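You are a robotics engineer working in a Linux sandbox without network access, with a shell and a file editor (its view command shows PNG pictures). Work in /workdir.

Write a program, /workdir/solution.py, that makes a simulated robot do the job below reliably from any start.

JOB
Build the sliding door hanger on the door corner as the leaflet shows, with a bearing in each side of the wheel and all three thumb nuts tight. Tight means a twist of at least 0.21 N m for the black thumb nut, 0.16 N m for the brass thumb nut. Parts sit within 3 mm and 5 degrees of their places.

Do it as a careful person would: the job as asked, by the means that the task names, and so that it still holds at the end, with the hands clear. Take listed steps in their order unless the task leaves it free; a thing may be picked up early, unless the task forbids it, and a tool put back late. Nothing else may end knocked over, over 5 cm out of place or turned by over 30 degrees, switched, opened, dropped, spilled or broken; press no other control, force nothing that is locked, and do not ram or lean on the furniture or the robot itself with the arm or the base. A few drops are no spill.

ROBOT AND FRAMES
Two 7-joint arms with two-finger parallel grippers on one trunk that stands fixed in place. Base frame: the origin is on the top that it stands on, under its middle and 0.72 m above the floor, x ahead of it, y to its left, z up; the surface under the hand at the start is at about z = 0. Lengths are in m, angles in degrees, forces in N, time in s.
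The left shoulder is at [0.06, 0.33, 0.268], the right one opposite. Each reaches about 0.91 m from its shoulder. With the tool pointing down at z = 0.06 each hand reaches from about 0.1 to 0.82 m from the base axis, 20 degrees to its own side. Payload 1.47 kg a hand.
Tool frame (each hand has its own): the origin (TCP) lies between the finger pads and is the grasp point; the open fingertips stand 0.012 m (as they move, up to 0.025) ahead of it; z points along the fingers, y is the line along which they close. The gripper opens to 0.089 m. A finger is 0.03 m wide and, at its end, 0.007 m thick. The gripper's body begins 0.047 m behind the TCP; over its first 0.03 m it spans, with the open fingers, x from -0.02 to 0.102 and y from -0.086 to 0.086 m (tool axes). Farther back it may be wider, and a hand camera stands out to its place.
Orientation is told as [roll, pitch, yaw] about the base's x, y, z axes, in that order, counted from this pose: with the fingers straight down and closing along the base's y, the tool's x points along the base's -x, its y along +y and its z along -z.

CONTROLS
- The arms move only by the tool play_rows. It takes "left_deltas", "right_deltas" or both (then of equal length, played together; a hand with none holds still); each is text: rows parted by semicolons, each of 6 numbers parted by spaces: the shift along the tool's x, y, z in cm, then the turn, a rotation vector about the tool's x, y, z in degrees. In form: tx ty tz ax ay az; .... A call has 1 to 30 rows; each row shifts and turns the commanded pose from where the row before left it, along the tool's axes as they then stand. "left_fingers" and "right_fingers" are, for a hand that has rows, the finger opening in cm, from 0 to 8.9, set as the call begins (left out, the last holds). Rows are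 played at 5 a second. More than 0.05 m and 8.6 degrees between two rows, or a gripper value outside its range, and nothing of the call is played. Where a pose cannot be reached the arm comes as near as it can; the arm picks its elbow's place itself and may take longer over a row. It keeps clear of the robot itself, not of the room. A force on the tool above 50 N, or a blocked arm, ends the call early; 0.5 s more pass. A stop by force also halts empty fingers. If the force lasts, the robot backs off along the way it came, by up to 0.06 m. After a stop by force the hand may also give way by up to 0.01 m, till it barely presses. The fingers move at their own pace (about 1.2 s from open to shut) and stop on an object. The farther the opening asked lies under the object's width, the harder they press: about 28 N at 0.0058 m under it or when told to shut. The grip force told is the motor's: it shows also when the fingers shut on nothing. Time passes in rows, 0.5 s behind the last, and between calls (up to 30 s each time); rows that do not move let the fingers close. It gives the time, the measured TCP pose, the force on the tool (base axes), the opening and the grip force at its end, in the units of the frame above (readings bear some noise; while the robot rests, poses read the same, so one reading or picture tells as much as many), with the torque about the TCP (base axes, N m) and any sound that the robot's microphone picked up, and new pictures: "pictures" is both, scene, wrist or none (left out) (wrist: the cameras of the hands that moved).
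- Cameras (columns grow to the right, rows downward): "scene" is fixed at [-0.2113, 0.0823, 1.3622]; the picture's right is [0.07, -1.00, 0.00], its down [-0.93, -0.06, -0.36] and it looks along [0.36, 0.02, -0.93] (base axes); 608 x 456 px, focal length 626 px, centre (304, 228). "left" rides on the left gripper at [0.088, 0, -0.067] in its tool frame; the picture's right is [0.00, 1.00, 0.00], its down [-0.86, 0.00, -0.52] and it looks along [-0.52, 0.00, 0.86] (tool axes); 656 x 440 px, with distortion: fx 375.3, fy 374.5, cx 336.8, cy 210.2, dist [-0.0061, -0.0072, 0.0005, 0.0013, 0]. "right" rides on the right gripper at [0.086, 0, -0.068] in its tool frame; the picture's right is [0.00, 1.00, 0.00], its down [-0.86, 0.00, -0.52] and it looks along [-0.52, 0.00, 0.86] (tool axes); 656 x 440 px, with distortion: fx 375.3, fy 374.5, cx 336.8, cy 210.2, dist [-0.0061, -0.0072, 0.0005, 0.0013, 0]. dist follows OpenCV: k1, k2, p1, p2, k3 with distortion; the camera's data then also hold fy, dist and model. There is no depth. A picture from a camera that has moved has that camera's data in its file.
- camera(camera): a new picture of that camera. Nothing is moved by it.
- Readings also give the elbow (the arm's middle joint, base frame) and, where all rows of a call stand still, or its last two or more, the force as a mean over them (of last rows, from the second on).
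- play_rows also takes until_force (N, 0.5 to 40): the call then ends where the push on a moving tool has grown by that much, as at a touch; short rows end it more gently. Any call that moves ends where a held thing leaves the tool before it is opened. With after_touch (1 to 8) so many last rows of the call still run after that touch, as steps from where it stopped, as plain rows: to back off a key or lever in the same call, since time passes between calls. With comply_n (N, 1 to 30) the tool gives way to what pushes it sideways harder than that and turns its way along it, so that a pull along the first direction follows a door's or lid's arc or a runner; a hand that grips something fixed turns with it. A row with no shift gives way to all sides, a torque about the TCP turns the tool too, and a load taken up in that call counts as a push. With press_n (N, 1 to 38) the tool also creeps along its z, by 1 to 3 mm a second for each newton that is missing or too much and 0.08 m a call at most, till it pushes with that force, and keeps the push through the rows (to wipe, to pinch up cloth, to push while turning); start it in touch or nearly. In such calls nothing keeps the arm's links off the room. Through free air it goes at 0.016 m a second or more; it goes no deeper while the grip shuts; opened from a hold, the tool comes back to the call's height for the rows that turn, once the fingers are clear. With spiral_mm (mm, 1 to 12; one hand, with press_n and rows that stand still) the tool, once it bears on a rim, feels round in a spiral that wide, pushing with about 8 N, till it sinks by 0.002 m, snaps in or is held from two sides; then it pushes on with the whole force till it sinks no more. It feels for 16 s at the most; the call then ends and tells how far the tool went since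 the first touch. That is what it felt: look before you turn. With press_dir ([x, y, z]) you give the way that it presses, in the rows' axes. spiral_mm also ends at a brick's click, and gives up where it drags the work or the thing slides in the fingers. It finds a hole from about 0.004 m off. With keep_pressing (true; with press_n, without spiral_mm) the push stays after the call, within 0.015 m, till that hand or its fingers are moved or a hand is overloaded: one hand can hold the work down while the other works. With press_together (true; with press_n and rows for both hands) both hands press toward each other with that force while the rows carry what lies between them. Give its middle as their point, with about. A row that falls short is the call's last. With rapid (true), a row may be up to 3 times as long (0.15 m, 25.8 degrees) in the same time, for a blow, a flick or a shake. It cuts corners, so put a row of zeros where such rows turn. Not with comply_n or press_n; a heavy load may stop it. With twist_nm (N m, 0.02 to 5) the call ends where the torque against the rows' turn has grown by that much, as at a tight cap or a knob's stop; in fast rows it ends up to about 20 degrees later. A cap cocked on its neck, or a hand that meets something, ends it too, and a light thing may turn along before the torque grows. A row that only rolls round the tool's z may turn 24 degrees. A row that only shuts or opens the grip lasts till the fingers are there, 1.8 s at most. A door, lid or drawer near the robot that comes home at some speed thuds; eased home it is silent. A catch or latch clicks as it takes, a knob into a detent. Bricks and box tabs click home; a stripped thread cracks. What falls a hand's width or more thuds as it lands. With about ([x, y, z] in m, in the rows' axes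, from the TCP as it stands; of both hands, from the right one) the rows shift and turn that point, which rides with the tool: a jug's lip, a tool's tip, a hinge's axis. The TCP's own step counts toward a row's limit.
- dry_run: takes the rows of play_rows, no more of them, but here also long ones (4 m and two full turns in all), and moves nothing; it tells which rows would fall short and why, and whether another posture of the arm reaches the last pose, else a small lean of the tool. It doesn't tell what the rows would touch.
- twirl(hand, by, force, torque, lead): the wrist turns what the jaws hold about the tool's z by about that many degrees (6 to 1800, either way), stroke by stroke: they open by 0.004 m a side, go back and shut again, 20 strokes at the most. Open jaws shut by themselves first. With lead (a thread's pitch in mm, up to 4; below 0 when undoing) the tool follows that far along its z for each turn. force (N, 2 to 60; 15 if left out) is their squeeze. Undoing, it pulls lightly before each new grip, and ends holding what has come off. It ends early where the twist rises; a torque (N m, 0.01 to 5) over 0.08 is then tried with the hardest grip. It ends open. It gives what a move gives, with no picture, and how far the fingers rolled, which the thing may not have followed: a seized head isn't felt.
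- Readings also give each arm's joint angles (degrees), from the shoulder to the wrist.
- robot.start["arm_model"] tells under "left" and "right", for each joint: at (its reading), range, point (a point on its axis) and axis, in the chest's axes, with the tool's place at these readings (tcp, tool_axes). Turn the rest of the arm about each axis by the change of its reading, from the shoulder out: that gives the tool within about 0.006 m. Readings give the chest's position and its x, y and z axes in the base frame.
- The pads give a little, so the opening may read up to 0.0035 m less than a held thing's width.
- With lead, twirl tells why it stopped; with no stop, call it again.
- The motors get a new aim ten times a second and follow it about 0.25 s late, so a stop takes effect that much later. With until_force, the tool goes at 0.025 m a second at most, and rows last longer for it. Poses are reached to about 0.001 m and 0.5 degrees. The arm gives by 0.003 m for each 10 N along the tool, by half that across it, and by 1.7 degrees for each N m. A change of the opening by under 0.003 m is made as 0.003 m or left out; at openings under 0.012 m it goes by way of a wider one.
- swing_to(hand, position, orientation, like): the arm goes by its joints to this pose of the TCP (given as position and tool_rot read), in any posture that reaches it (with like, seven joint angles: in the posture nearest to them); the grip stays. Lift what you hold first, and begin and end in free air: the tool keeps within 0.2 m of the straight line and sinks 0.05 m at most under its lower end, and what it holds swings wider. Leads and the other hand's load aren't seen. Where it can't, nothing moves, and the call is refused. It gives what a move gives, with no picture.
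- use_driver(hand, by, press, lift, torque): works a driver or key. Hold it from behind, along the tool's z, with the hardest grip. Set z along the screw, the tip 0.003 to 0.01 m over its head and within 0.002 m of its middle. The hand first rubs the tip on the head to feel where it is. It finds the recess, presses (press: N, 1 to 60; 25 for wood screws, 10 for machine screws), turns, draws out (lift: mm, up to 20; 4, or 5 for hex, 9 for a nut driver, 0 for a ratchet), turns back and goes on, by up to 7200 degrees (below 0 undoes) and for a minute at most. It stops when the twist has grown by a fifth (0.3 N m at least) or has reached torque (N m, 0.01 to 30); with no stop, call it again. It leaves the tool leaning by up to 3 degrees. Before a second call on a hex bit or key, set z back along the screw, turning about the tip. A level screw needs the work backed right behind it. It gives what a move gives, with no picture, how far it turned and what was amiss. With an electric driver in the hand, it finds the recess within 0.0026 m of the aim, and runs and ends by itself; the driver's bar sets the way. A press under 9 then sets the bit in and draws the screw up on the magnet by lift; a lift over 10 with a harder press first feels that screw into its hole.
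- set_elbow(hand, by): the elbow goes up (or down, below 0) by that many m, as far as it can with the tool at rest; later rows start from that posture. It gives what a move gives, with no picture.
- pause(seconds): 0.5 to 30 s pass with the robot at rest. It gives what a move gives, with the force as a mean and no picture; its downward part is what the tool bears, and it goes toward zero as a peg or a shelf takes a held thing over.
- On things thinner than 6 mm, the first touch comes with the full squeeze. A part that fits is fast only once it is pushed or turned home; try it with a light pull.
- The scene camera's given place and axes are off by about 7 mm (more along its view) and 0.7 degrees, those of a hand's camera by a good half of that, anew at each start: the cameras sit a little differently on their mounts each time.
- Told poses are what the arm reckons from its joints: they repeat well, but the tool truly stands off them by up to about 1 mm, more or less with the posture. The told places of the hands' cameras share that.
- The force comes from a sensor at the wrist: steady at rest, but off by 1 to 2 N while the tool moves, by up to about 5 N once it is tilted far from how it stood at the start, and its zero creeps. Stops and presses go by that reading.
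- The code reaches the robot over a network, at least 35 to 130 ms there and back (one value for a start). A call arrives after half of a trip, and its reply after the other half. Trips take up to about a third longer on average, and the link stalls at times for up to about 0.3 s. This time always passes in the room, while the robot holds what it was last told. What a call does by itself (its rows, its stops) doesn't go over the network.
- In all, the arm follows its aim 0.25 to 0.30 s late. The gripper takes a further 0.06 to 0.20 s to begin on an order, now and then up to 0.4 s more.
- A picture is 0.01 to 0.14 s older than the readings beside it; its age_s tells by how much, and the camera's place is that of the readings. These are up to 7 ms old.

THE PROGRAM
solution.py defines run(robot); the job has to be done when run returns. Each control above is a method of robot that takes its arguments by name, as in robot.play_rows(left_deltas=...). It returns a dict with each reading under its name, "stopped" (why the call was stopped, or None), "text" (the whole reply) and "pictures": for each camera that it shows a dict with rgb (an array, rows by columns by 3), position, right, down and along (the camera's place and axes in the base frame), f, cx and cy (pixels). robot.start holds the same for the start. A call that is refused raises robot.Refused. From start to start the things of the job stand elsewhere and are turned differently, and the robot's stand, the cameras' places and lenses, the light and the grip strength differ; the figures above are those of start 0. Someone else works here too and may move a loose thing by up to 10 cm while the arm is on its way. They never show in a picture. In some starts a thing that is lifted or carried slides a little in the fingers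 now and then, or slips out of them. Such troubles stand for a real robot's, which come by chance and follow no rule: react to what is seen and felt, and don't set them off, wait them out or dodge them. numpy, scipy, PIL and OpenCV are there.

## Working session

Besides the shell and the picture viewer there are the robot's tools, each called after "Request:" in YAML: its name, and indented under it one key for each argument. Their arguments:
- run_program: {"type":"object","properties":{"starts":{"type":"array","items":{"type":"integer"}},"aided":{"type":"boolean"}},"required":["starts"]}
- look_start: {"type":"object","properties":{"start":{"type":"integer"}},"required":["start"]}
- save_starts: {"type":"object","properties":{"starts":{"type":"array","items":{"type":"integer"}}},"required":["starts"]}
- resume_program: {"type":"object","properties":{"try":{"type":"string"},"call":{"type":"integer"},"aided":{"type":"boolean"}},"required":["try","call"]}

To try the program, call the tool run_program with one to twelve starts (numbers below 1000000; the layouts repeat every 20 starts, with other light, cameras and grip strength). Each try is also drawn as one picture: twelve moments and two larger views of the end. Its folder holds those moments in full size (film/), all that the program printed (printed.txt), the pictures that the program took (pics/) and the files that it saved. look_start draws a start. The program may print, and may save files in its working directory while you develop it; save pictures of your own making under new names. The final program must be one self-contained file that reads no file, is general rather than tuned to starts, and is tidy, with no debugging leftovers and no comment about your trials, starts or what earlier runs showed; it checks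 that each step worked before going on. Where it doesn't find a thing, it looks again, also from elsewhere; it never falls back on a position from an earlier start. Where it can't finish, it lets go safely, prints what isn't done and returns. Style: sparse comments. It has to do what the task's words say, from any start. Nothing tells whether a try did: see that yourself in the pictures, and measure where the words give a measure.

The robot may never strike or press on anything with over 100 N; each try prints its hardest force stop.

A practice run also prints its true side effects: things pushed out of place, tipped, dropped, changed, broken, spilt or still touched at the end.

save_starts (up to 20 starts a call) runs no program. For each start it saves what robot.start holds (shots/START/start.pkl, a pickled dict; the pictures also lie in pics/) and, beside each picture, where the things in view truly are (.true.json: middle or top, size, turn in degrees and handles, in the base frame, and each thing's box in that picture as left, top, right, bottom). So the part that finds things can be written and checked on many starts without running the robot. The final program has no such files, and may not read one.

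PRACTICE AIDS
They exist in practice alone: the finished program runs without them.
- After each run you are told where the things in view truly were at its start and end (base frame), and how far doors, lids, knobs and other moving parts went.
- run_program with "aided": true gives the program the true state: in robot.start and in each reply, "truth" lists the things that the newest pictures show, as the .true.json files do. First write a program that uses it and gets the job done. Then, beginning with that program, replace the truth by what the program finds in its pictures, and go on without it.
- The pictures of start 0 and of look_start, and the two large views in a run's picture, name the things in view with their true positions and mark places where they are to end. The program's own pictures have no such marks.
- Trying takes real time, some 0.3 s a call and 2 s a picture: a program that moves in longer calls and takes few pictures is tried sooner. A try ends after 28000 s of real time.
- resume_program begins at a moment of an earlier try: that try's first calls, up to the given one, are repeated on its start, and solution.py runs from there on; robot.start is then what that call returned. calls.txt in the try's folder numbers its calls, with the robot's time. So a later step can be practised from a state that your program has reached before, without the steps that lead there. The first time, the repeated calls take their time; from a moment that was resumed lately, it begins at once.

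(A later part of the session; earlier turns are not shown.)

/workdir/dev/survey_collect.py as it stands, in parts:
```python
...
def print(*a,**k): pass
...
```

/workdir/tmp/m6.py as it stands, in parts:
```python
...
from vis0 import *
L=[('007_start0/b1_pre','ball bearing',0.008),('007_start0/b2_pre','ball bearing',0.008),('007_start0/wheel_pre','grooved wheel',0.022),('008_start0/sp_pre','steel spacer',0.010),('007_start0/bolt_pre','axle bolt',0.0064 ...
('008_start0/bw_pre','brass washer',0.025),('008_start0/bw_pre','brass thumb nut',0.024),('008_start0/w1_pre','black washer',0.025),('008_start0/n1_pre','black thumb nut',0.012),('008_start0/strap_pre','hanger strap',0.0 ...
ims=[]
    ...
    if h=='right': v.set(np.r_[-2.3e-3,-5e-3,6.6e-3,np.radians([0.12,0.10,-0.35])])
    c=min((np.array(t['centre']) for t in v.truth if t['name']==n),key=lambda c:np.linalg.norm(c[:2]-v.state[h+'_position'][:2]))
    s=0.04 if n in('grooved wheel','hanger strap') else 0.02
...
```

View /workdir/tmp/a.png

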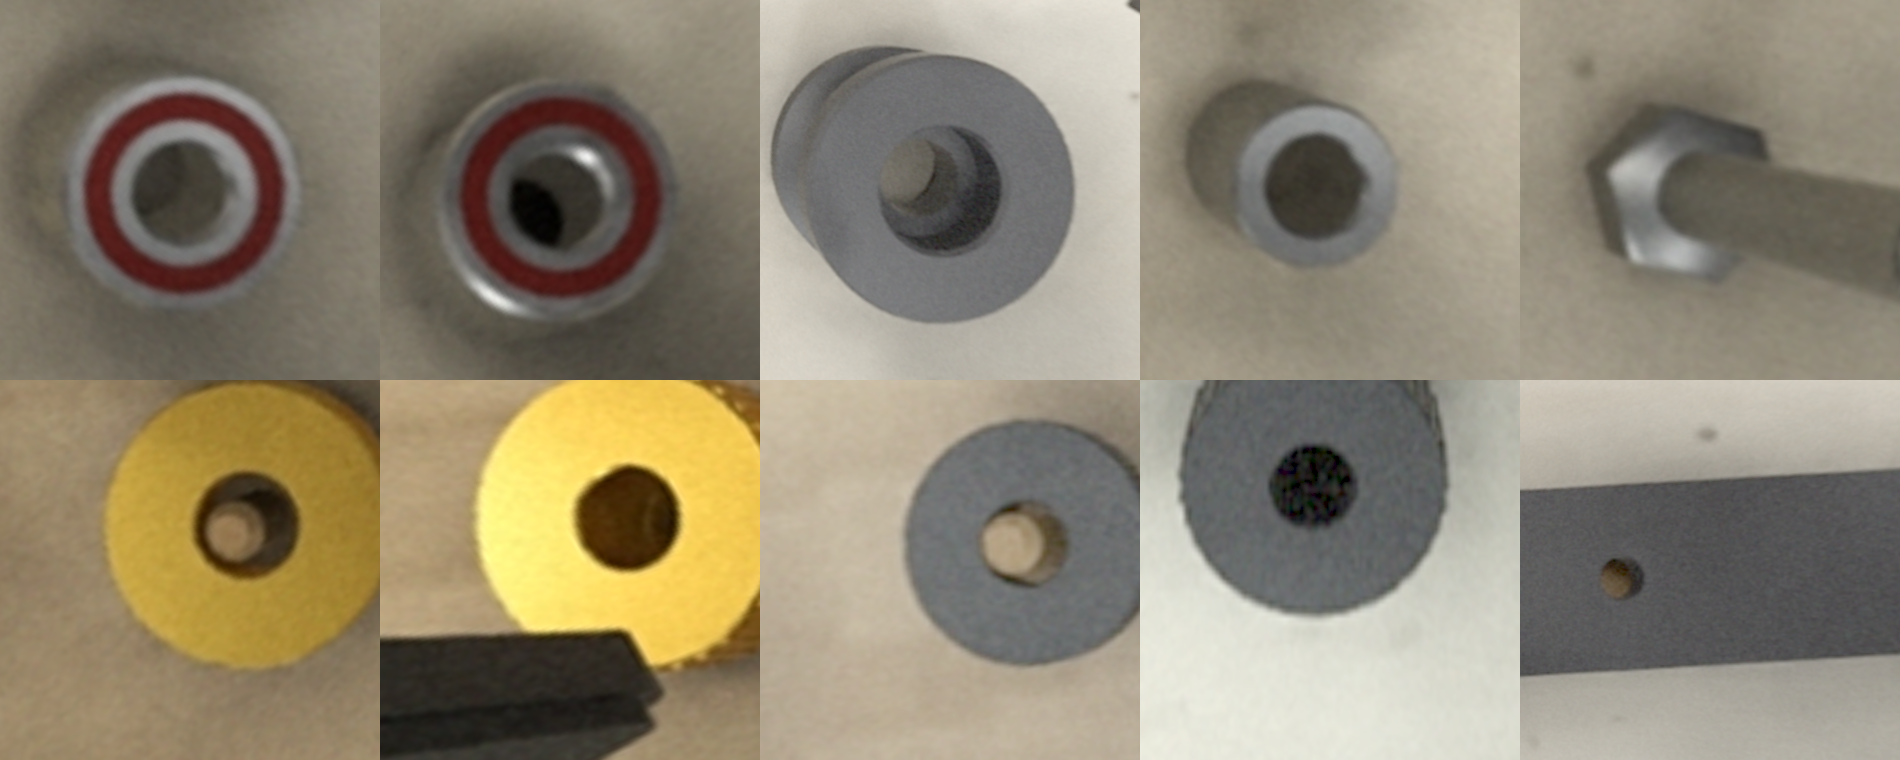

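```bash
mkdir -p /workdir/src; cd /workdir; cat > src/00_head.py <<'E'
"""Builds the sliding door hanger on the door corner, guided by the two wrist cameras."""
from dataclasses import dataclass

import cv2
import numpy as np
from scipy.spatial.transform import Rotation

UP = np.array([0.0, 0.0, 1.0])
FINGERS_DOWN = np.diag([-1.0, 1.0, -1.0])
SHOULDER = {"right": np.array([0.06, -0.33, 0.268]), "left": np.array([0.06, 0.33, 0.268])}

# The fixture's frame: origin under the hex pocket, x across the board, y toward the door.
BOARD_TOP, DOOR_TOP, POST_TOP, POCKET_FLOOR = 0.018, 0.053, 0.073, 0.013
BOARD = (-0.070, 0.125, -0.065, 0.275)
DOOR = (-0.050, 0.120, 0.075, 0.265)
POSTS = (0.0, 0.115, 0.195)
SCREWS = ((-0.056, -0.051), (0.112, -0.051), (0.111, 0.053), (-0.057, 0.257))
TRAY_TOP, PEG_SEAT, REST_TOP = 0.012, 0.022, 0.018


def turn(axis, degrees):
    return Rotation.from_euler(axis, degrees, degrees=True).as_matrix()


def spin(vector):
    return Rotation.from_rotvec(vector).as_matrix()


def wrap(angle, period=360.0):
    return (angle + period / 2) % period - period / 2


def bearing_of(vector):
    return float(np.degrees(np.arctan2(vector[1], vector[0])))


def tip_length(opening):
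    """How far the fingertips stand ahead of the TCP."""
    return float(np.interp(opening, [0, 0.012, 0.026, 0.035, 0.05, 0.07, 0.089],
                           [0.0245, 0.0252, 0.0251, 0.0247, 0.0228, 0.0186, 0.0123]))


@dataclass
class Pose:
    at: np.ndarray
    axes: np.ndarray

    def __call__(self, points):
        return np.asarray(points) @ self.axes.T + self.at

    def __matmul__(self, other):
        return Pose(self(other.at), self.axes @ other.axes)

    def inverse(self):
        return Pose(-self.axes.T @ self.at, self.axes.T)

    def shifted(self, by):
        return Pose(self.at + by, self.axes)

    @property
    def yaw(self):
        return bearing_of(self.axes[:, 1]) - 90.0

    @property
    def tilt(self):
        return float(np.degrees(np.arccos(min(1.0, abs(self.axes[2, 2])))))


def level(x, y, z, yaw=0.0):
    return Pose(np.array([x, y, z], float), turn("z", yaw))


E
cat > src/10_shapes.py <<'E'
# ---- Edge models: rows of point, tangent, surface normal and a flag for outlines of round walls


def edges(points, tangents, normals, outline=0.0):
    return np.c_[points, np.broadcast_to(tangents, points.shape),
                 np.broadcast_to(normals, points.shape), np.full(len(points), outline)]


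def ring(radius, z, count=24, foot=False, centre=(0.0, 0.0)):
    angle = np.arange(count) * 2 * np.pi / count
    out = np.c_[np.cos(angle), np.sin(angle), np.zeros(count)]
    return edges(out * radius + [*centre, z], np.cross(UP, out), out if foot else np.sign(z) * UP)


def wall(radius, heights):
    rows = np.vstack([ring(radius, z, 24, foot=True) for z in heights])
    return edges(rows[:, :3], UP, rows[:, 6:9], 1.0)


def path(corners, z, spacing, foot=False):
    """Straight edges along corners that run anticlockwise round a body."""
    rows = []
    for a, b in zip(corners, corners[1:]):
        a, b = np.r_[a, z], np.r_[b, z]
        length = np.linalg.norm(b - a)
        count = max(2, round(length / spacing))
        share = (np.arange(count)[:, None] + 0.5) / count
        along = (b - a) / length
        rows.append(edges(a + share * (b - a), along, np.cross(along, UP) if foot else UP))
    return np.vstack(rows)


def box(x0, x1, y0, y1):
    return [(x0, y0), (x1, y0), (x1, y1), (x0, y1), (x0, y0)]


def hexagon(across_flats):
    angle = np.radians(np.arange(7) * 60 + 60)
    return list(np.c_[np.cos(angle), np.sin(angle)] * across_flats / np.sqrt(3))


def disc_edges(radius, height, face_rings):
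    return np.vstack([ring(r, height / 2, 28 if r > 0.007 else 14) for r in face_rings]
                     + [ring(radius, -height / 2, 28, foot=True)])


def fixture_edges():
    x0, x1, y0, y1 = DOOR
    frame = [(x0, y0), (x1, y0), (x1, 0.175), (0.05, 0.175), (0.05, y1), (x0, y1), (x0, y0)]
    return np.vstack([path(box(*BOARD), BOARD_TOP, 0.012), path(box(*BOARD), 0.0, 0.024, foot=True),
                      path(frame, DOOR_TOP, 0.012), path(hexagon(0.0178), BOARD_TOP, 0.003)]
                     + [ring(0.004, BOARD_TOP, 10, centre=screw) for screw in SCREWS]
                     + [ring(0.0036, POST_TOP, 10, centre=(0, y)) for y in POSTS[1:]])


def bolt_edges():
    return np.vstack([path(hexagon(0.0165), -0.0241, 0.0025), path(hexagon(0.017), -0.0305, 0.0025, foot=True),
                      wall(0.005, np.linspace(-0.018, 0.027, 14)), ring(0.0046, 0.0305, 14)])


def strap_edges():
    outline = box(-0.02, 0.02, -0.1225, 0.1225)
    return np.vstack([path(outline, 0.0025, 0.008), path(outline, -0.0025, 0.008, foot=True)]
                     + [ring(r, 0.0025, 16, centre=(0, y - 0.0975)) for r, y in zip((0.0055, 0.0045, 0.0045), POSTS)])


@dataclass(eq=False)
class Kind:
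    """A sort of part; its frame lies in its middle, with z along its bore or shank."""
    name: str
    colour: str
    radius: float
    height: float
    bore: float
    edges: np.ndarray
    stands_on: tuple = (0.0, TRAY_TOP)


def disc(name, colour, radius, height, bore, face_rings=None, **more):
    return Kind(name, colour, radius, height, bore, disc_edges(radius, height, face_rings or (radius, bore)), **more)


BOLT = Kind("axle bolt", "steel", 0.005, 0.061, 0.0, bolt_edges())
BEARING = disc("bearing", "red", 0.013, 0.008, 0.0055, (0.0125, 0.0106, 0.0077, 0.0055))
WHEEL = disc("wheel", "black", 0.029, 0.022, 0.0133, (0.0283, 0.0133))
SPACER = disc("spacer", "steel", 0.009, 0.010, 0.0056, (0.0086, 0.0056))
STRAP = Kind("strap", "black", 0.020, 0.005, 0.0, strap_edges(), (REST_TOP, 0.0))
BLACK_WASHER = disc("black washer", "black", 0.013, 0.003, 0.0045, stands_on=(PEG_SEAT, 0.0, TRAY_TOP))
BRASS_WASHER = disc("brass washer", "brass", 0.015, 0.003, 0.0055, stands_on=(PEG_SEAT, 0.0, TRAY_TOP))
BLACK_NUT = disc("black thumb nut", "black", 0.014, 0.012, 0.0045)
BRASS_NUT = disc("brass thumb nut", "brass", 0.016, 0.012, 0.0055)
KINDS = (BOLT, BEARING, WHEEL, SPACER, STRAP, BLACK_WASHER, BRASS_WASHER, BLACK_NUT, BRASS_NUT)
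FIXTURE_EDGES = fixture_edges()


E
cat > src/20_view.py <<'E'
# ---- Pictures and model fitting


class Eye:
    """What is learnt about one wrist camera: its true seat on the mount and its colour cast."""

    def __init__(self):
        self.error = level(0, 0, 0)
        self.cast = np.zeros(2)


class View:
    def __init__(self, picture, eye, tool, opening):
        self.eye, self.tool = eye, tool
        self.lens = np.array([[picture["f"], 0, picture["cx"]],
                              [0, picture.get("fy", picture["f"]), picture["cy"]], [0, 0, 1.0]])
        self.size = picture["rgb"].shape[1::-1]
        maps = cv2.initUndistortRectifyMap(self.lens, np.array(picture.get("dist", np.zeros(5))), None,
                                           self.lens, self.size, cv2.CV_32FC1)
        straight = cv2.remap(picture["rgb"], *maps, cv2.INTER_CUBIC, borderMode=cv2.BORDER_REPLICATE)
        self.image = cv2.GaussianBlur(straight.astype(np.float32), (0, 0), 0.7)
        u, _, vt = np.linalg.svd(np.array([picture["right"], picture["down"], picture["along"]]).T)
        self.told = Pose(np.array(picture["position"], float), u @ vt)
        self.usable = np.zeros(self.size[::-1], np.uint8)
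        self.usable[4:-4, 4:-4] = 1
        self.opening = opening
        self.cache = {}
        self.mask_fingers(0.004)

    @property
    def camera(self):
        return self.told @ self.eye.error

    def project(self, points):
        q = self.camera.inverse()(points) @ self.lens.T
        return q[..., :2] / np.maximum(q[..., 2:], 1e-3)

    def mask(self, corners):
        hull = cv2.convexHull(np.clip(self.project(corners), -20000, 20000).astype(np.int32))
        cv2.fillConvexPoly(self.usable, hull, 0)

    def mask_fingers(self, margin):
        tip = tip_length(self.opening)
        for side in (-1, 1):
            self.mask(self.tool([(x, side * (self.opening / 2 + y), z)
                                 for x in (-0.015 - margin, 0.015 + margin)
                                 for y, z in ((-margin, tip + margin), (0.011 + margin, tip + margin),
                                              (-margin, tip - 0.06), (0.035, tip - 0.06))]))

    def sample(self, image, pixels, smooth=True):
        grid = pixels.reshape(-1, pixels.shape[-2], 2).astype(np.float32)
        values = cv2.remap(image, grid, None, cv2.INTER_LINEAR if smooth else cv2.INTER_NEAREST)
        return values.reshape(pixels.shape[:-1] + image.shape[2:])

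    def visible(self, model, pose):
        """The model's edge points that face this camera, with their pixels and the pixel directions across them."""
        points, tangents, normals = pose(model[:, :3]), model[:, 3:6] @ pose.axes.T, model[:, 6:9] @ pose.axes.T
        sight = self.camera.at - points
        sight -= model[:, 9:] * tangents * (sight * tangents).sum(1, keepdims=True)
        facing = (sight * normals).sum(1) / np.linalg.norm(sight, axis=1)
        keep = np.where(model[:, 9] > 0, np.abs(facing) < 0.131, facing > 0.03)
        points, tangents = points[keep], tangents[keep]
        pixels = self.project(points)
        along = self.project(points + 1e-4 * tangents) - pixels
        along /= np.linalg.norm(along, axis=1, keepdims=True) + 1e-12
        return points, pixels, along[:, ::-1] * [1, -1]

    def nearest_edges(self, model, pose, reach):
        """Model points in view, the edge pixel found across each, that direction and the edge's contrast."""
        points, pixels, across = self.visible(model, pose)
        keep = self.sample(self.usable, pixels, False) > 0 if len(points) else []
        points, pixels, across = points[keep], pixels[keep], across[keep]
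        if not len(points):
            return points, pixels, across, np.zeros(0)
        steps = np.arange(-reach - 1, reach + 1.01, 0.5)
        line = pixels[:, None] + across[:, None] * steps[:, None]
        along = across[:, None, ::-1] * [1, -1]
        profile = sum(self.sample(self.image, line + k * along) for k in (-1, 0, 1)) / 3
        slope = np.linalg.norm(profile[:, 2:] - profile[:, :-2], axis=2)
        steps = steps[1:-1]
        before, here, after = slope[:, :-2], slope[:, 1:-1], slope[:, 2:]
        contrast = here / (profile[:, 2:-2].mean(2) + 25) * ((here >= before) & (here > after))
        best = np.argmax(np.sqrt(contrast) * np.exp(-0.7 * (steps[1:-1] / reach) ** 2), 1)
        pick = np.arange(len(points)), best
        bend = np.minimum(before[pick] - 2 * here[pick] + after[pick], -1e-6)
        offset = steps[best + 1] + 0.5 * np.clip(0.5 * (before[pick] - after[pick]) / bend, -1, 1)
        return points, pixels + across * offset[:, None], across, contrast[pick]

    def edge_field(self):
        """Edge direction as a doubled angle, scaled by a saturating contrast."""
        if "edges" not in self.cache:
            log = np.log(self.image + 25)
            gx, gy = (cv2.Sobel(log, cv2.CV_32F, *order, scale=1 / 8) for order in ((1, 0), (0, 1)))
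            field = np.dstack([(gx * gx - gy * gy).sum(2), (2 * gx * gy).sum(2)])
            field /= (gx * gx + gy * gy).sum(2)[..., None] + 0.05 ** 2
            self.cache["edges"] = cv2.GaussianBlur(field * self.usable[..., None], (0, 0), 1.0)
        return self.cache["edges"]

    def chroma(self):
        log = np.log(self.image + 8)
        return log[..., 0] - log[..., 1] - self.eye.cast[0], log[..., 1] - log[..., 2] - self.eye.cast[1]

    def colour(self, name):
        """How much each pixel looks like the named material, from 0 to 1."""
        if name not in self.cache:
            def ramp(value, low, high):
                return np.clip((value - low) / (high - low), 0, 1)
            red, yellow = self.chroma()
            light = self.image.max(2)
            black = ramp(light / np.percentile(light[self.usable > 0], 75), 0.62, 0.42) * ramp(red + yellow, 0.3, 0.15)
            wood = ramp(red + yellow, 0.08, 0.2)
            ground = cv2.medianBlur(np.clip(light, 0, 255).astype(np.uint8), 61) + 1.0
            maps = {"black": black, "wood": wood, "brass": ramp(yellow, 0.36, 0.52),
                    "red": ramp(red - yellow, 0.12, 0.3),
                    "steel": ramp(np.abs(light / ground - 1), 0.1, 0.25) * (1 - wood)}
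            self.cache.update({key: np.round(value * 255).astype(np.uint8) for key, value in maps.items()})
        return self.cache[name]


def fit(views, model, pose, slack, reaches=(4, 2.5, 1.5, 1.5), eye_slack=None):
    """Move the model onto the picture edges; slack is the play in x, y, z (m) and about them (rad)."""
    slack = np.r_[slack, np.zeros(6) if eye_slack is None else eye_slack]
    moved = np.zeros(12)
    for reach in reaches:
        rows, misses, weights = [], [], []
        for view in views:
            points, found, across, contrast = view.nearest_edges(model, pose, reach)
            camera = view.camera
            q = camera.inverse()(points)
            pull = across * view.lens.diagonal()[:2] / q[:, 2:]
            pull = np.c_[pull, -(pull * q[:, :2]).sum(1) / q[:, 2]]
            world = pull @ camera.axes.T
            rows.append(np.c_[world, np.cross(points - pose.at, world), -pull, -np.cross(q, pull)] * slack)
            misses.append(((found - view.project(points)) * across).sum(1))
            weights.append(np.clip((contrast - 0.02) / 0.08, 0, 1))
        rows, misses, weights = np.vstack(rows), np.concatenate(misses), np.concatenate(weights)
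        step = np.zeros(12)
        for spread in (1.0, 0.6, 0.35, 0.25, 0.25):
            trust = weights / (1 + ((misses - rows @ step) / (spread * reach)) ** 2) / 0.6 ** 2
            step = np.linalg.solve(rows.T * trust @ rows + np.eye(12), rows.T @ (trust * misses) - moved)
        moved += step
        step = step * slack
        pose = Pose(pose.at + step[:3], spin(step[3:6]) @ pose.axes)
        if eye_slack is not None:
            views[0].eye.error = views[0].eye.error @ Pose(step[6:9], spin(step[9:]))
    return pose


def support(views, model, pose):
    """The share of the model's edge points in view that lie on a picture edge, and how many are in view."""
    hits = []
    for view in views:
        points, found, _, contrast = view.nearest_edges(model, pose, 2)
        miss = np.linalg.norm(found - view.project(points), axis=1)
        hits.append(np.clip((contrast - 0.02) / 0.05, 0, 1) * np.exp(-(miss / 0.9) ** 2))
    hits = np.concatenate(hits)
    return hits.sum() / (len(hits) + 5), len(hits)


def scan(views, model, pose, radius, step):
    """The level shift of a pose that puts the model on the most edges, with its score."""
    span = np.arange(-radius, radius + step / 2, step)
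    shifts = np.stack(np.meshgrid(span, span, [0.0]), -1).reshape(-1, 3)
    total, count = np.zeros(len(shifts)), 20
    for view in views:
        points, _, across = view.visible(model, pose)
        if len(points):
            field = view.sample(view.edge_field(), view.project(shifts[:, None] + points))
            doubled = np.c_[across[:, 0] ** 2 - across[:, 1] ** 2, 2 * across[:, 0] * across[:, 1]]
            total += (field * doubled).sum((1, 2))
            count += len(points)
    return total.max() / count, pose.shifted(shifts[total.argmax()])


class Map:
    """A level grid over part of the table, onto which the views are laid."""

    def __init__(self, x0=-0.06, x1=0.80, y0=-0.76, y1=0.76, cell=0.002):
        self.cell, self.corner = cell, np.array([x0, y0])
        self.xy = np.stack(np.meshgrid(np.arange(x0, x1, cell), np.arange(y0, y1, cell), indexing="ij"), -1)

    def blend(self, views, colour, z):
        total, weight = np.zeros((2, *self.xy.shape[:2]), np.float32)
        for view in views:
            camera = view.camera
            plane = np.array([[0, self.cell, 0], [self.cell, 0, 0], [*self.corner, z] - camera.at]).T
            warp = view.lens @ camera.axes.T @ plane
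            both = cv2.warpPerspective(np.dstack([view.colour(colour), view.usable]), warp, self.xy.shape[1::-1],
                                       flags=cv2.INTER_LINEAR | cv2.WARP_INVERSE_MAP)
            offset = (self.xy - camera.at[:2]).astype(np.float32)
            steep = 1 / (1 + (offset ** 2).sum(2) / (camera.at[2] - z) ** 2)
            ahead = offset @ camera.axes[:2, 2] + (z - camera.at[2]) * camera.axes[2, 2] > 0
            share = both[..., 1] * ahead * np.clip(steep - 0.2, 0, 1) ** 2
            total += share * both[..., 0] / 255
            weight += share
        return total / (weight + 0.01)

    def kernel(self, reach):
        span = np.arange(-round(reach / self.cell), round(reach / self.cell) + 1) * self.cell
        return np.stack(np.meshgrid(span, span, indexing="ij"), -1)

    def find_bar(self, image, half_size, rim, yaws):
        """The best place for a filled rectangle with an empty rim."""
        grid = self.kernel(np.hypot(*half_size) + 1.5 * rim)
        best = (-1.0, None)
        for yaw in yaws:
            beyond = (np.abs(grid @ turn("z", yaw)[:2, :2]) - half_size).max(2)
            inside, around = beyond <= 0, (beyond > 0) & (beyond < rim)
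            score = cv2.filter2D(image, -1, (inside / inside.sum() - around / around.sum()).astype(np.float32))
            if score.max() > best[0]:
                best = (score.max(), level(*self.xy.reshape(-1, 2)[score.argmax()], 0, yaw))
        return best


E
cat > dev/ld.py <<'E'
import sys,glob,pickle,time
exec(''.join(open(f).read() for f in sorted(glob.glob('/workdir/src/[0-3]*.py'))))
np.set_printoptions(precision=2,suppress=True,linewidth=200)
def ldview(fn,eyes):
    r=pickle.load(open(fn,'rb')); h=list(r['pictures'])[0]; st=r['state']
    v=View(r['pictures'][h],eyes[h],Pose(np.array(st[h+'_position']),turn('xyz',st[h+'_tool_rot'])@FINGERS_DOWN),st[h+'_opening']); v.hand=h; v.truth=r.get('truth'); return v
def ldsurvey(s):
    eyes={'left':Eye(),'right':Eye()}
    return [ldview(f,eyes) for f in sorted(glob.glob('/workdir/data/%d/s*.pkl'%s))],eyes
def draw(v,items,k=1.5):
    im=cv2.resize(np.clip(v.image,0,255).astype(np.uint8),None,fx=k,fy=k,interpolation=cv2.INTER_CUBIC)
    m=cv2.resize(v.usable,im.shape[1::-1],interpolation=cv2.INTER_NEAREST); im[m==0]=im[m==0]//2+np.array([0,0,90],np.uint8)
    for model,pose in items:
        for q in (v.visible(model,pose)[1]+.5)*k-.5:
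            if abs(q).max()<5000: cv2.circle(im,(int(q[0]*16),int(q[1]*16)),14,(255,0,0),-1,cv2.LINE_AA,4)
    return im
def sheet(ims,n,fn='/workdir/tmp/a.png'):
    ims=list(ims); ims+=[0*ims[0]]*(-len(ims)%n)
    cv2.imwrite(fn,np.vstack([np.hstack(ims[i:i+n]) for i in range(0,len(ims),n)])[...,::-1])
E
cat > src/30_find.py <<'E'
# ---- Finding the things


def learn_cast(views):
    """Take the table top as neutral."""
    grid = Map(0.1, 0.62, -0.62, 0.62, 0.01).xy.reshape(-1, 2)
    samples = []
    for view in views:
        pixels = view.project(np.c_[grid, np.zeros(len(grid))])
        seen = (view.sample(view.usable, pixels, False) > 0) & (view.sample(view.image, pixels)[:, 1] > 80)
        samples.append(view.sample(np.dstack(view.chroma()), pixels)[seen])
    samples = np.vstack(samples)
    views[0].eye.cast += np.median(samples[samples.sum(1) < np.median(samples.sum(1))], axis=0)


def find_fixture(views):
    """A rough pose of the fixture, from its wooden board."""
    table = Map(cell=0.004)
    x0, x1, y0, y1 = BOARD
    score, middle = table.find_bar(table.blend(views, "wood", 0.025), np.array([x1 - x0, y1 - y0]) / 2, 0.016,
                                   range(-40, 41, 2))
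    return middle @ level(-(x0 + x1) / 2, -(y0 + y1) / 2, 0)
E
cat > tmp/t1.py <<'E'
exec(open('/workdir/dev/ld.py').read())
ims=[]
for s in map(int,sys.argv[1:]):
    vs,eyes=ldsurvey(s); t=time.time()
    for h in eyes: learn_cast([v for v in vs if v.hand==h])
    f0=find_fixture(vs); out=[]
    for h in eyes:
        hv=[v for v in vs if v.hand==h]
        f=fit(hv,FIXTURE_EDGES,f0,[.01,.01,0,0,0,.03],(14,12,10,8,6,4,3,2,2,1.5),[.005]*3+[.008]*3)
        e=eyes[h].error
        print(s,h,f0.at[:2]*1e3,f0.yaw,f.at[:2]*1e3,round(f.yaw,2),e.at*1e3,np.degrees(Rotation.from_matrix(e.axes).as_rotvec()),np.array(support(hv,FIXTURE_EDGES,f)),round(time.time()-t,1))
    ims+=[draw(vs[i],[(FIXTURE_EDGES,f)]) for i in (8,16)]
sheet(ims[:4],2)
E
python tmp/t1.py 100 102 103 118
```

```text
100 left [400.5  27. ] 0.0 [400.42  24.97] -0.0 [-1.2   0.51 -7.95] [-0.03  0.08  0.12] [   0.64 1258.  ] 0.8
100 right [400.5  27. ] 0.0 [399.96  25.84] 0.1 [ 0.29  2.66 -2.1 ] [ 0.05 -0.12 -0.5 ] [  0.68 721.  ] 0.8
102 left [304.5  23. ] 0.0 [299.52  24.28] -0.01 [-6.12  1.37  2.18] [ 0.17 -0.26 -0.05] [   0.61 1247.  ] 0.7
102 right [304.5  23. ] 0.0 [299.62  25.4 ] -0.07 [-1.91  0.47 -4.02] [ 0.23  0.09 -0.03] [  0.69 796.  ] 0.7
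103 left [400.5 -81. ] 0.0 [400.96 -74.97] 0.09 [ 4.88  1.51 -3.52] [0.04 0.2  0.22] [   0.65 1114.  ] 0.6
103 right [400.5 -81. ] 0.0 [398.37 -75.84] 0.1 [4.79 2.68 8.04] [0.45 0.02 0.23] [  0.57 956.  ] 0.7
118 left [ 352.5 -225. ] 0.0 [ 351.17 -225.89] 0.12 [1.74 2.35 7.35] [0.29 0.18 0.34] [  0.66 808.  ] 0.6
118 right [ 352.5 -225. ] 0.0 [ 350.1 -224.8] 0.14 [ 1.92  0.32 -2.21] [-0.09  0.23 -0.05] [   0.63 1283.  ] 0.7
```

View /workdir/tmp/a.png

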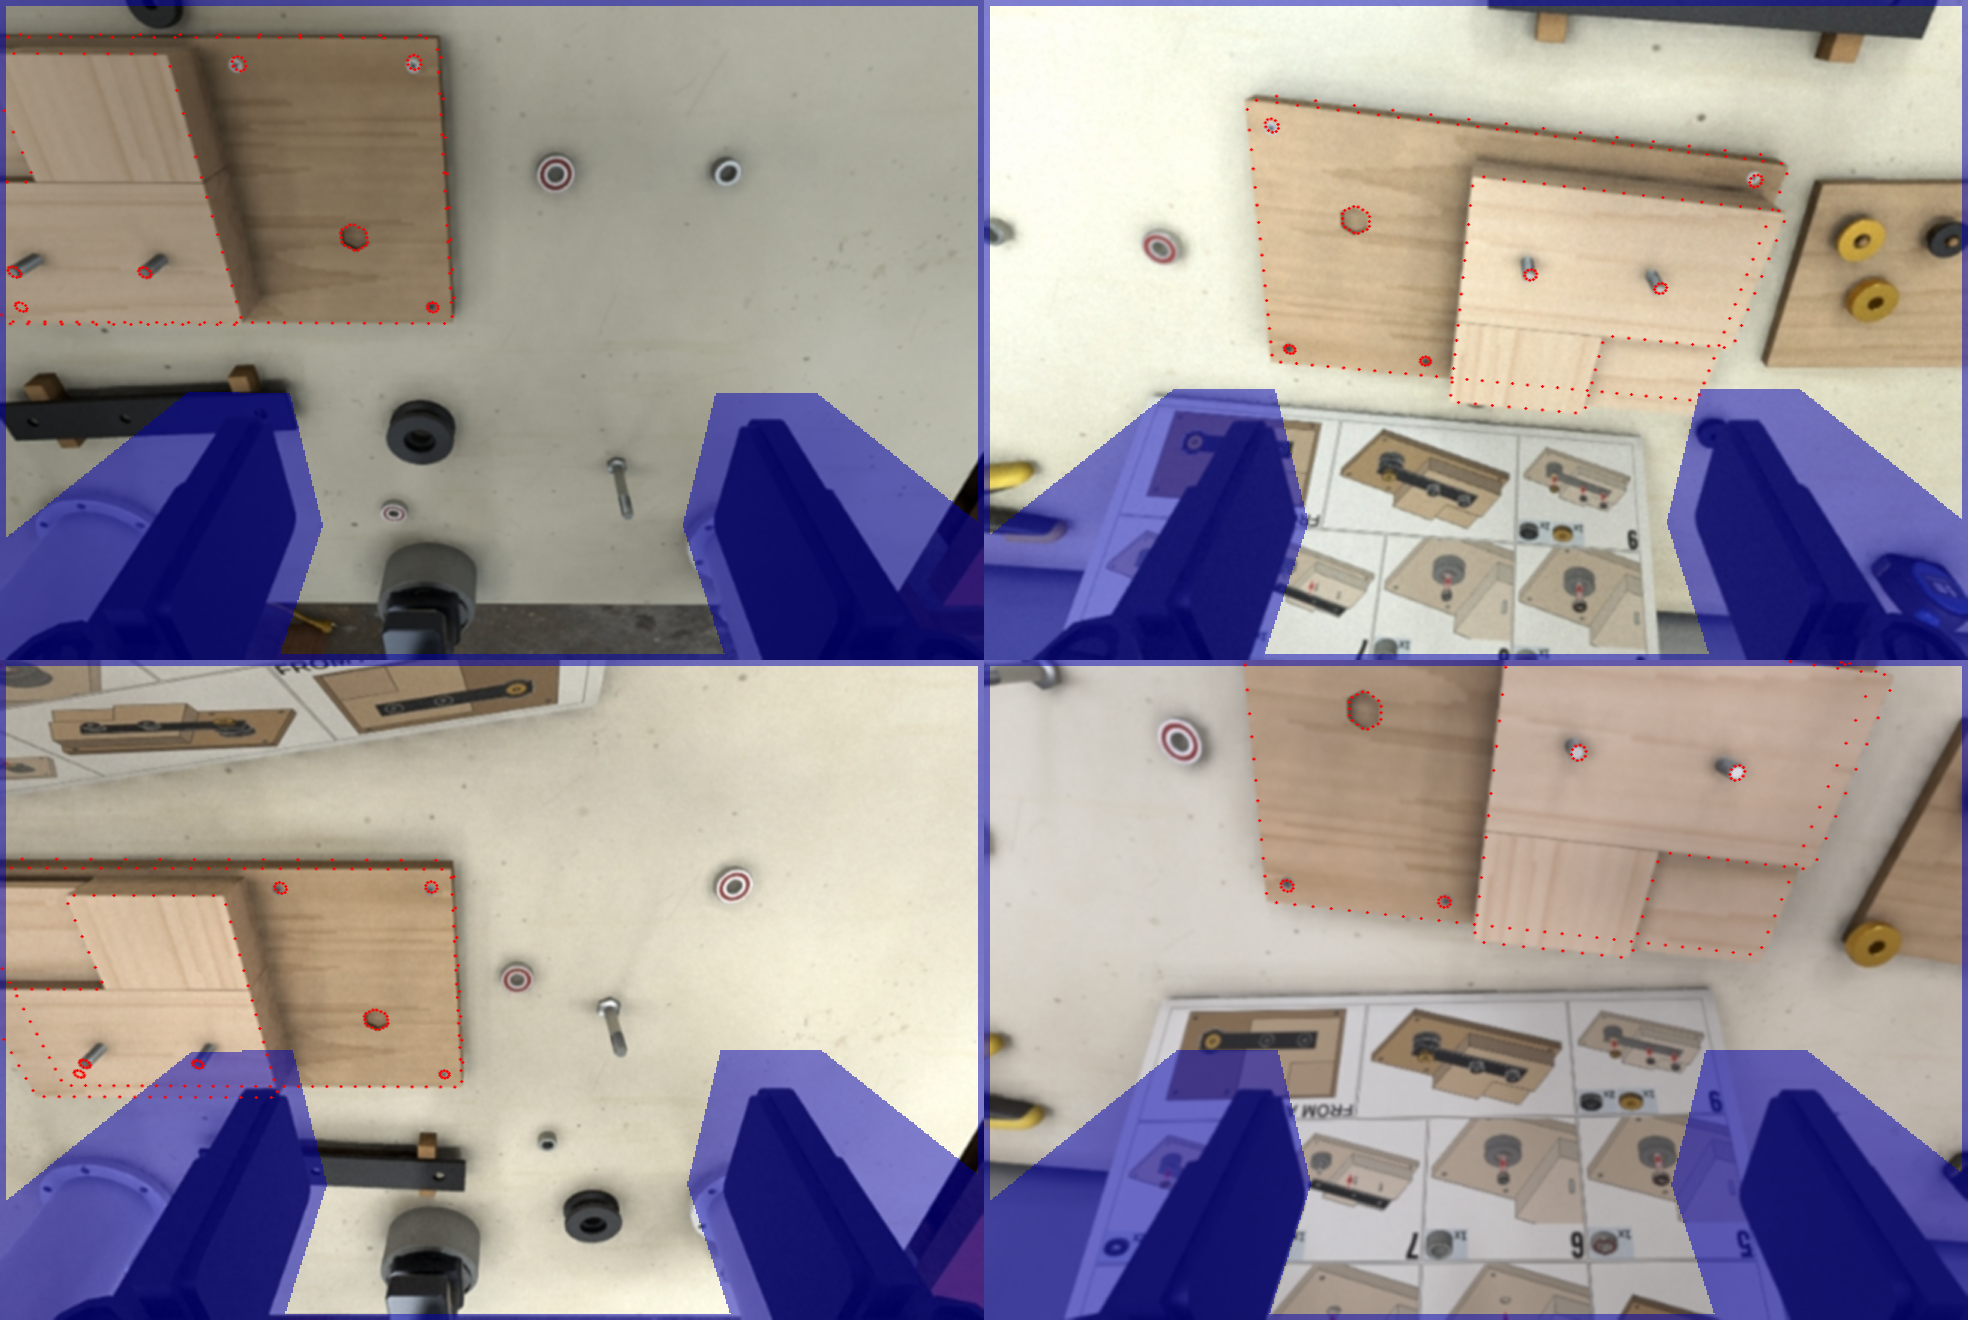

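```bash
cd /workdir; cat > tmp/t2.py <<'E'
exec(open('/workdir/dev/ld.py').read())
def calib(s):
    vs,eyes=ldsurvey(s)
    for h in eyes: learn_cast([v for v in vs if v.hand==h])
    f0=find_fixture(vs)
    for h in eyes:
        f=fit([v for v in vs if v.hand==h],FIXTURE_EDGES,f0,[.01,.01,0,0,0,.03],(14,12,10,8,6,4,3,2,2,1.5),[.005]*3+[.008]*3)
    return vs,f
vs,f=calib(102)
T={t['name']:t for v in vs for t in v.truth}
for n in ('leaflet','washer board','strap rest','tape measure'): print(T.get(n))
t=T['leaflet']; L=level(*t['centre'][:2],0,t['yaw']+90)
def line(a,b,n=20):
    a,b=np.array(a),np.array(b); return edges(a+(b-a)*np.linspace(0,1,n)[:,None],(b-a)/np.linalg.norm(b-a),UP)
c=[(-0.095,-0.21,0),(-0.095,0.21,0),(0.095,0.21,0.265),(0.095,-0.21,0.265)]
M=np.vstack([line(c[i],c[(i+1)%4]) for i in range(4)])
sheet([draw(vs[i],[(M,L)]) for i in (0,4,12,16)],2)
E
python tmp/t2.py
```

```text
{'name': 'leaflet', 'centre': [0.59, 0.09, 0.133], 'size': [0.42, 0.193, 0.265], 'yaw': -82.0, 'tilt': 0, 'foot_top_z': [0.0, 0.265]}
{'name': 'washer board', 'centre': [0.344, 0.458, 0.014], 'size': [0.18, 0.15, 0.028], 'yaw': -93.0, 'tilt': 0, 'foot_top_z': [0.0, 0.028]}
{'name': 'strap rest', 'centre': [0.128, 0.083, 0.009], 'size': [0.186, 0.07, 0.018], 'yaw': -94.0, 'tilt': 0, 'foot_top_z': [0.0, 0.018]}
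{'name': 'tape measure', 'centre': [0.63, 0.6, 0.033], 'size': [0.072, 0.032, 0.067], 'yaw': -101.0, 'tilt': 1, 'foot_top_z': [0.0, 0.067]}
```

View /workdir/tmp/a.png

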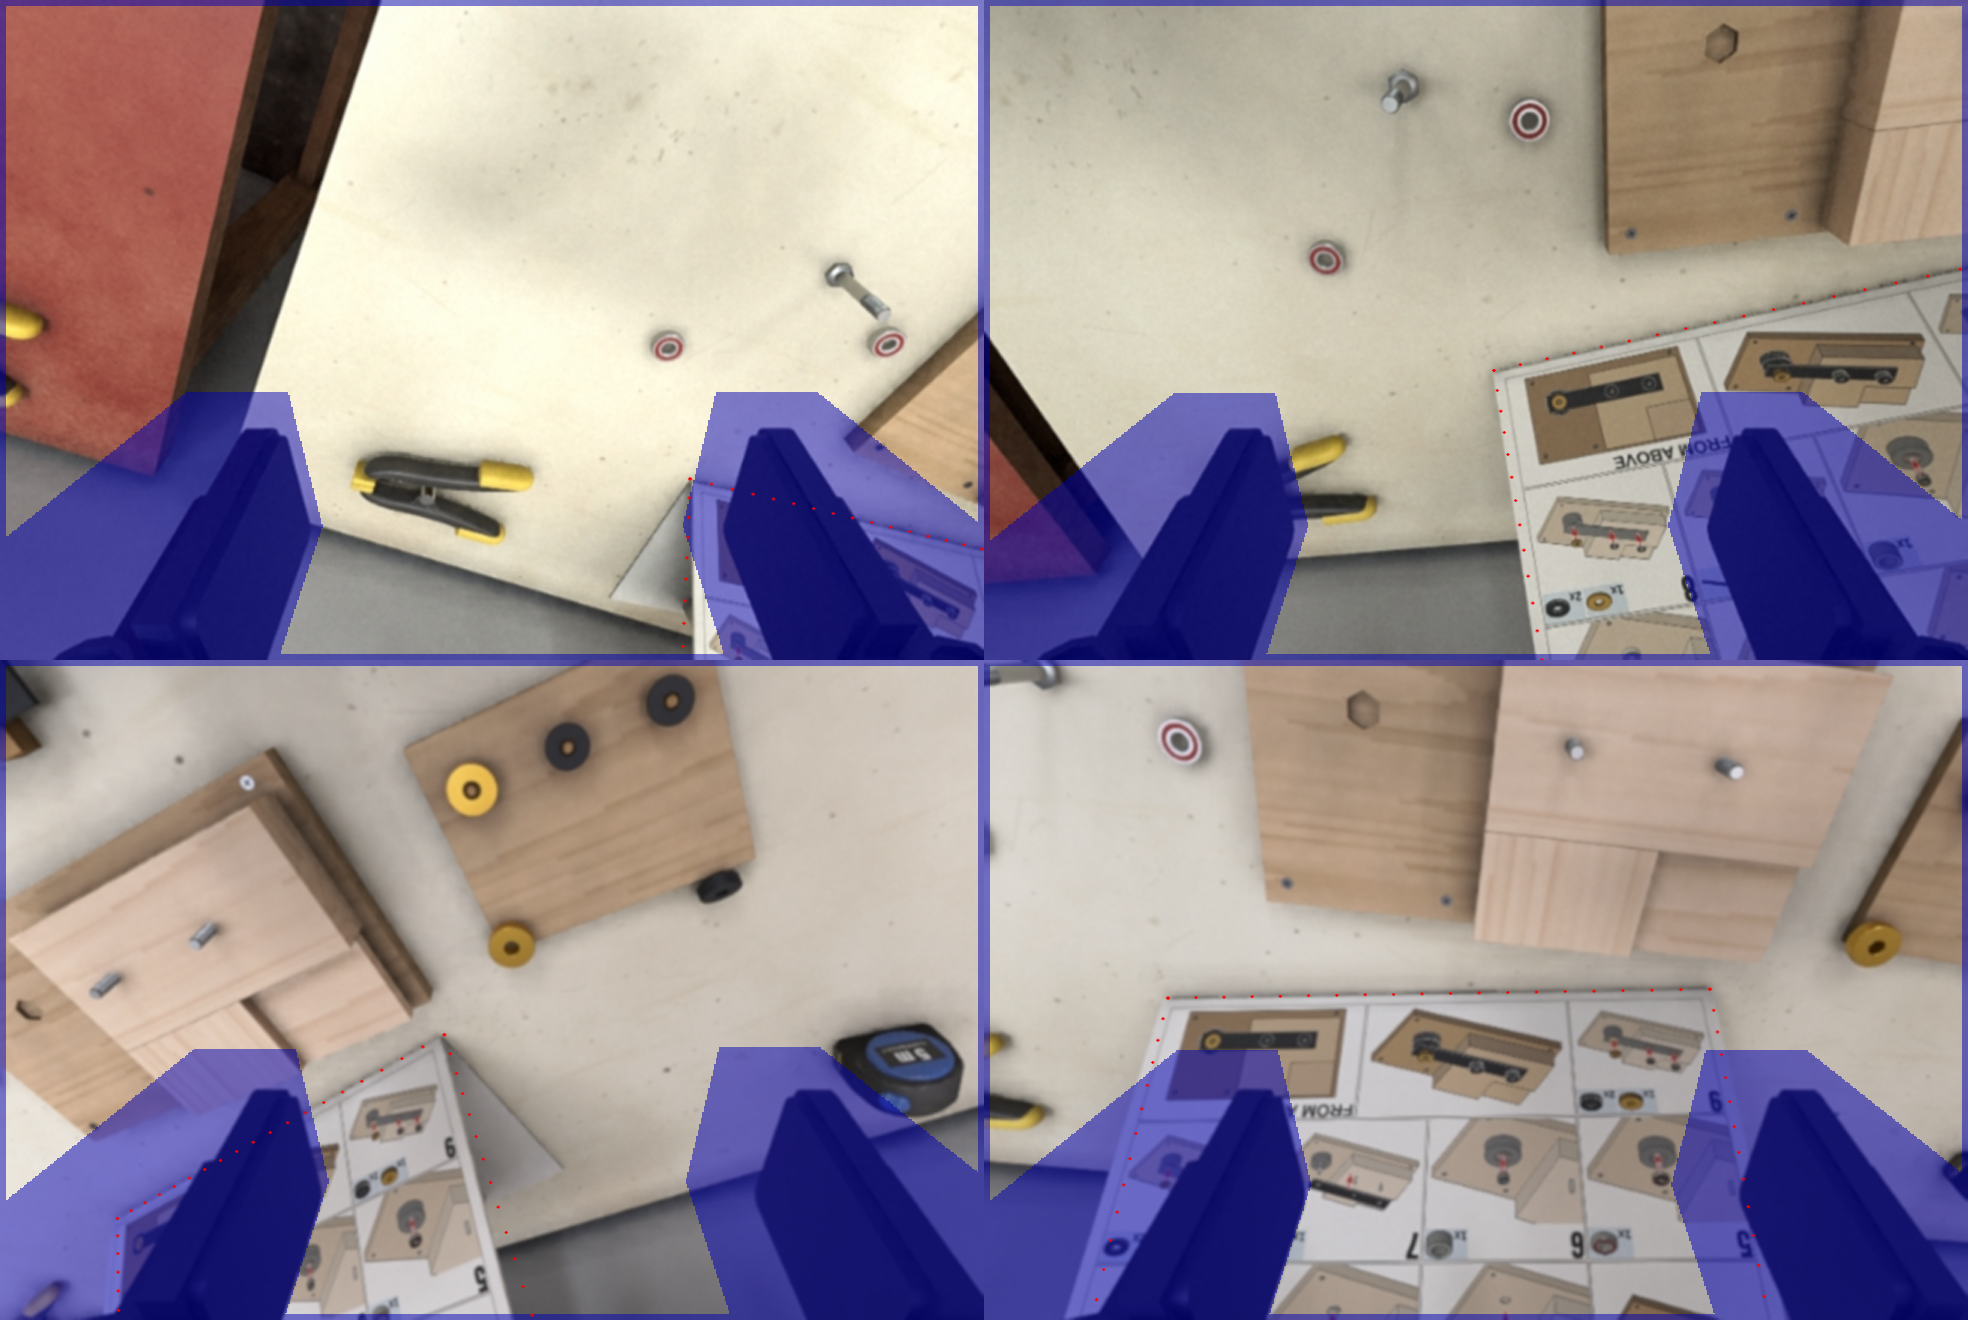

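```bash
cd /workdir; sed -i '/^vs,f=calib/,$d' tmp/t2.py; sed -n '2,$p' tmp/t2.py >> dev/ld.py; cat > tmp/t2.py <<'E'
exec(open('/workdir/dev/ld.py').read())
def line(a,b,n=20):
    a,b=np.array(a),np.array(b); return edges(a+(b-a)*np.linspace(0,1,n)[:,None],(b-a)/np.linalg.norm(b-a),UP)
ims=[]
for s in (102,114,118):
    vs,f=calib(s)
    T={t['name']:t for v in vs for t in v.truth}
    t=T['leaflet']; L=level(*t['centre'][:2],0,t['yaw']+90)
    o=[]
    for d in np.arange(0.08,0.18,0.01):
        c=[(-0.096,-0.21,0),(-0.096,0.21,0),(-0.096+d,0.21,0.265),(-0.096+d,-0.21,0.265)]
        M=np.vstack([line(c[i],c[(i+1)%4]) for i in range(4)])
        sc,p=scan(vs,M,L,0.004,0.001); o.append(sc)
    print(np.array(o)); d=0.08+0.01*np.argmax(o)
    A,B=np.meshgrid(np.arange(-0.23,0.23,0.0005),np.arange(0.31,-0.02,-0.0005)); e=np.array([d,0,0.265]); e/=np.linalg.norm(e)
    P=L(np.array([-0.096,0,0])-A[...,None]*[0,1,0]+B[...,None]*e); tot=0;w=1e-3
    for v in vs:
        uv=v.project(P); m=v.sample(v.usable,uv,False)*((P-v.camera.at)@v.camera.axes[:,2]>0.05); tot=tot+v.sample(v.image,uv)*m[...,None]; w=w+m[...,None]
    ims.append(np.clip(tot/w,0,255).astype(np.uint8))
sheet(ims[:2],2)
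E
python tmp/t2.py
```

```text
[0.07 0.07 0.08 0.08 0.08 0.09 0.09 0.09 0.08 0.08]
[0.07 0.07 0.08 0.08 0.08 0.08 0.09 0.09 0.09 0.08]
[0.07 0.07 0.07 0.07 0.07 0.08 0.08 0.08 0.07 0.07]
```

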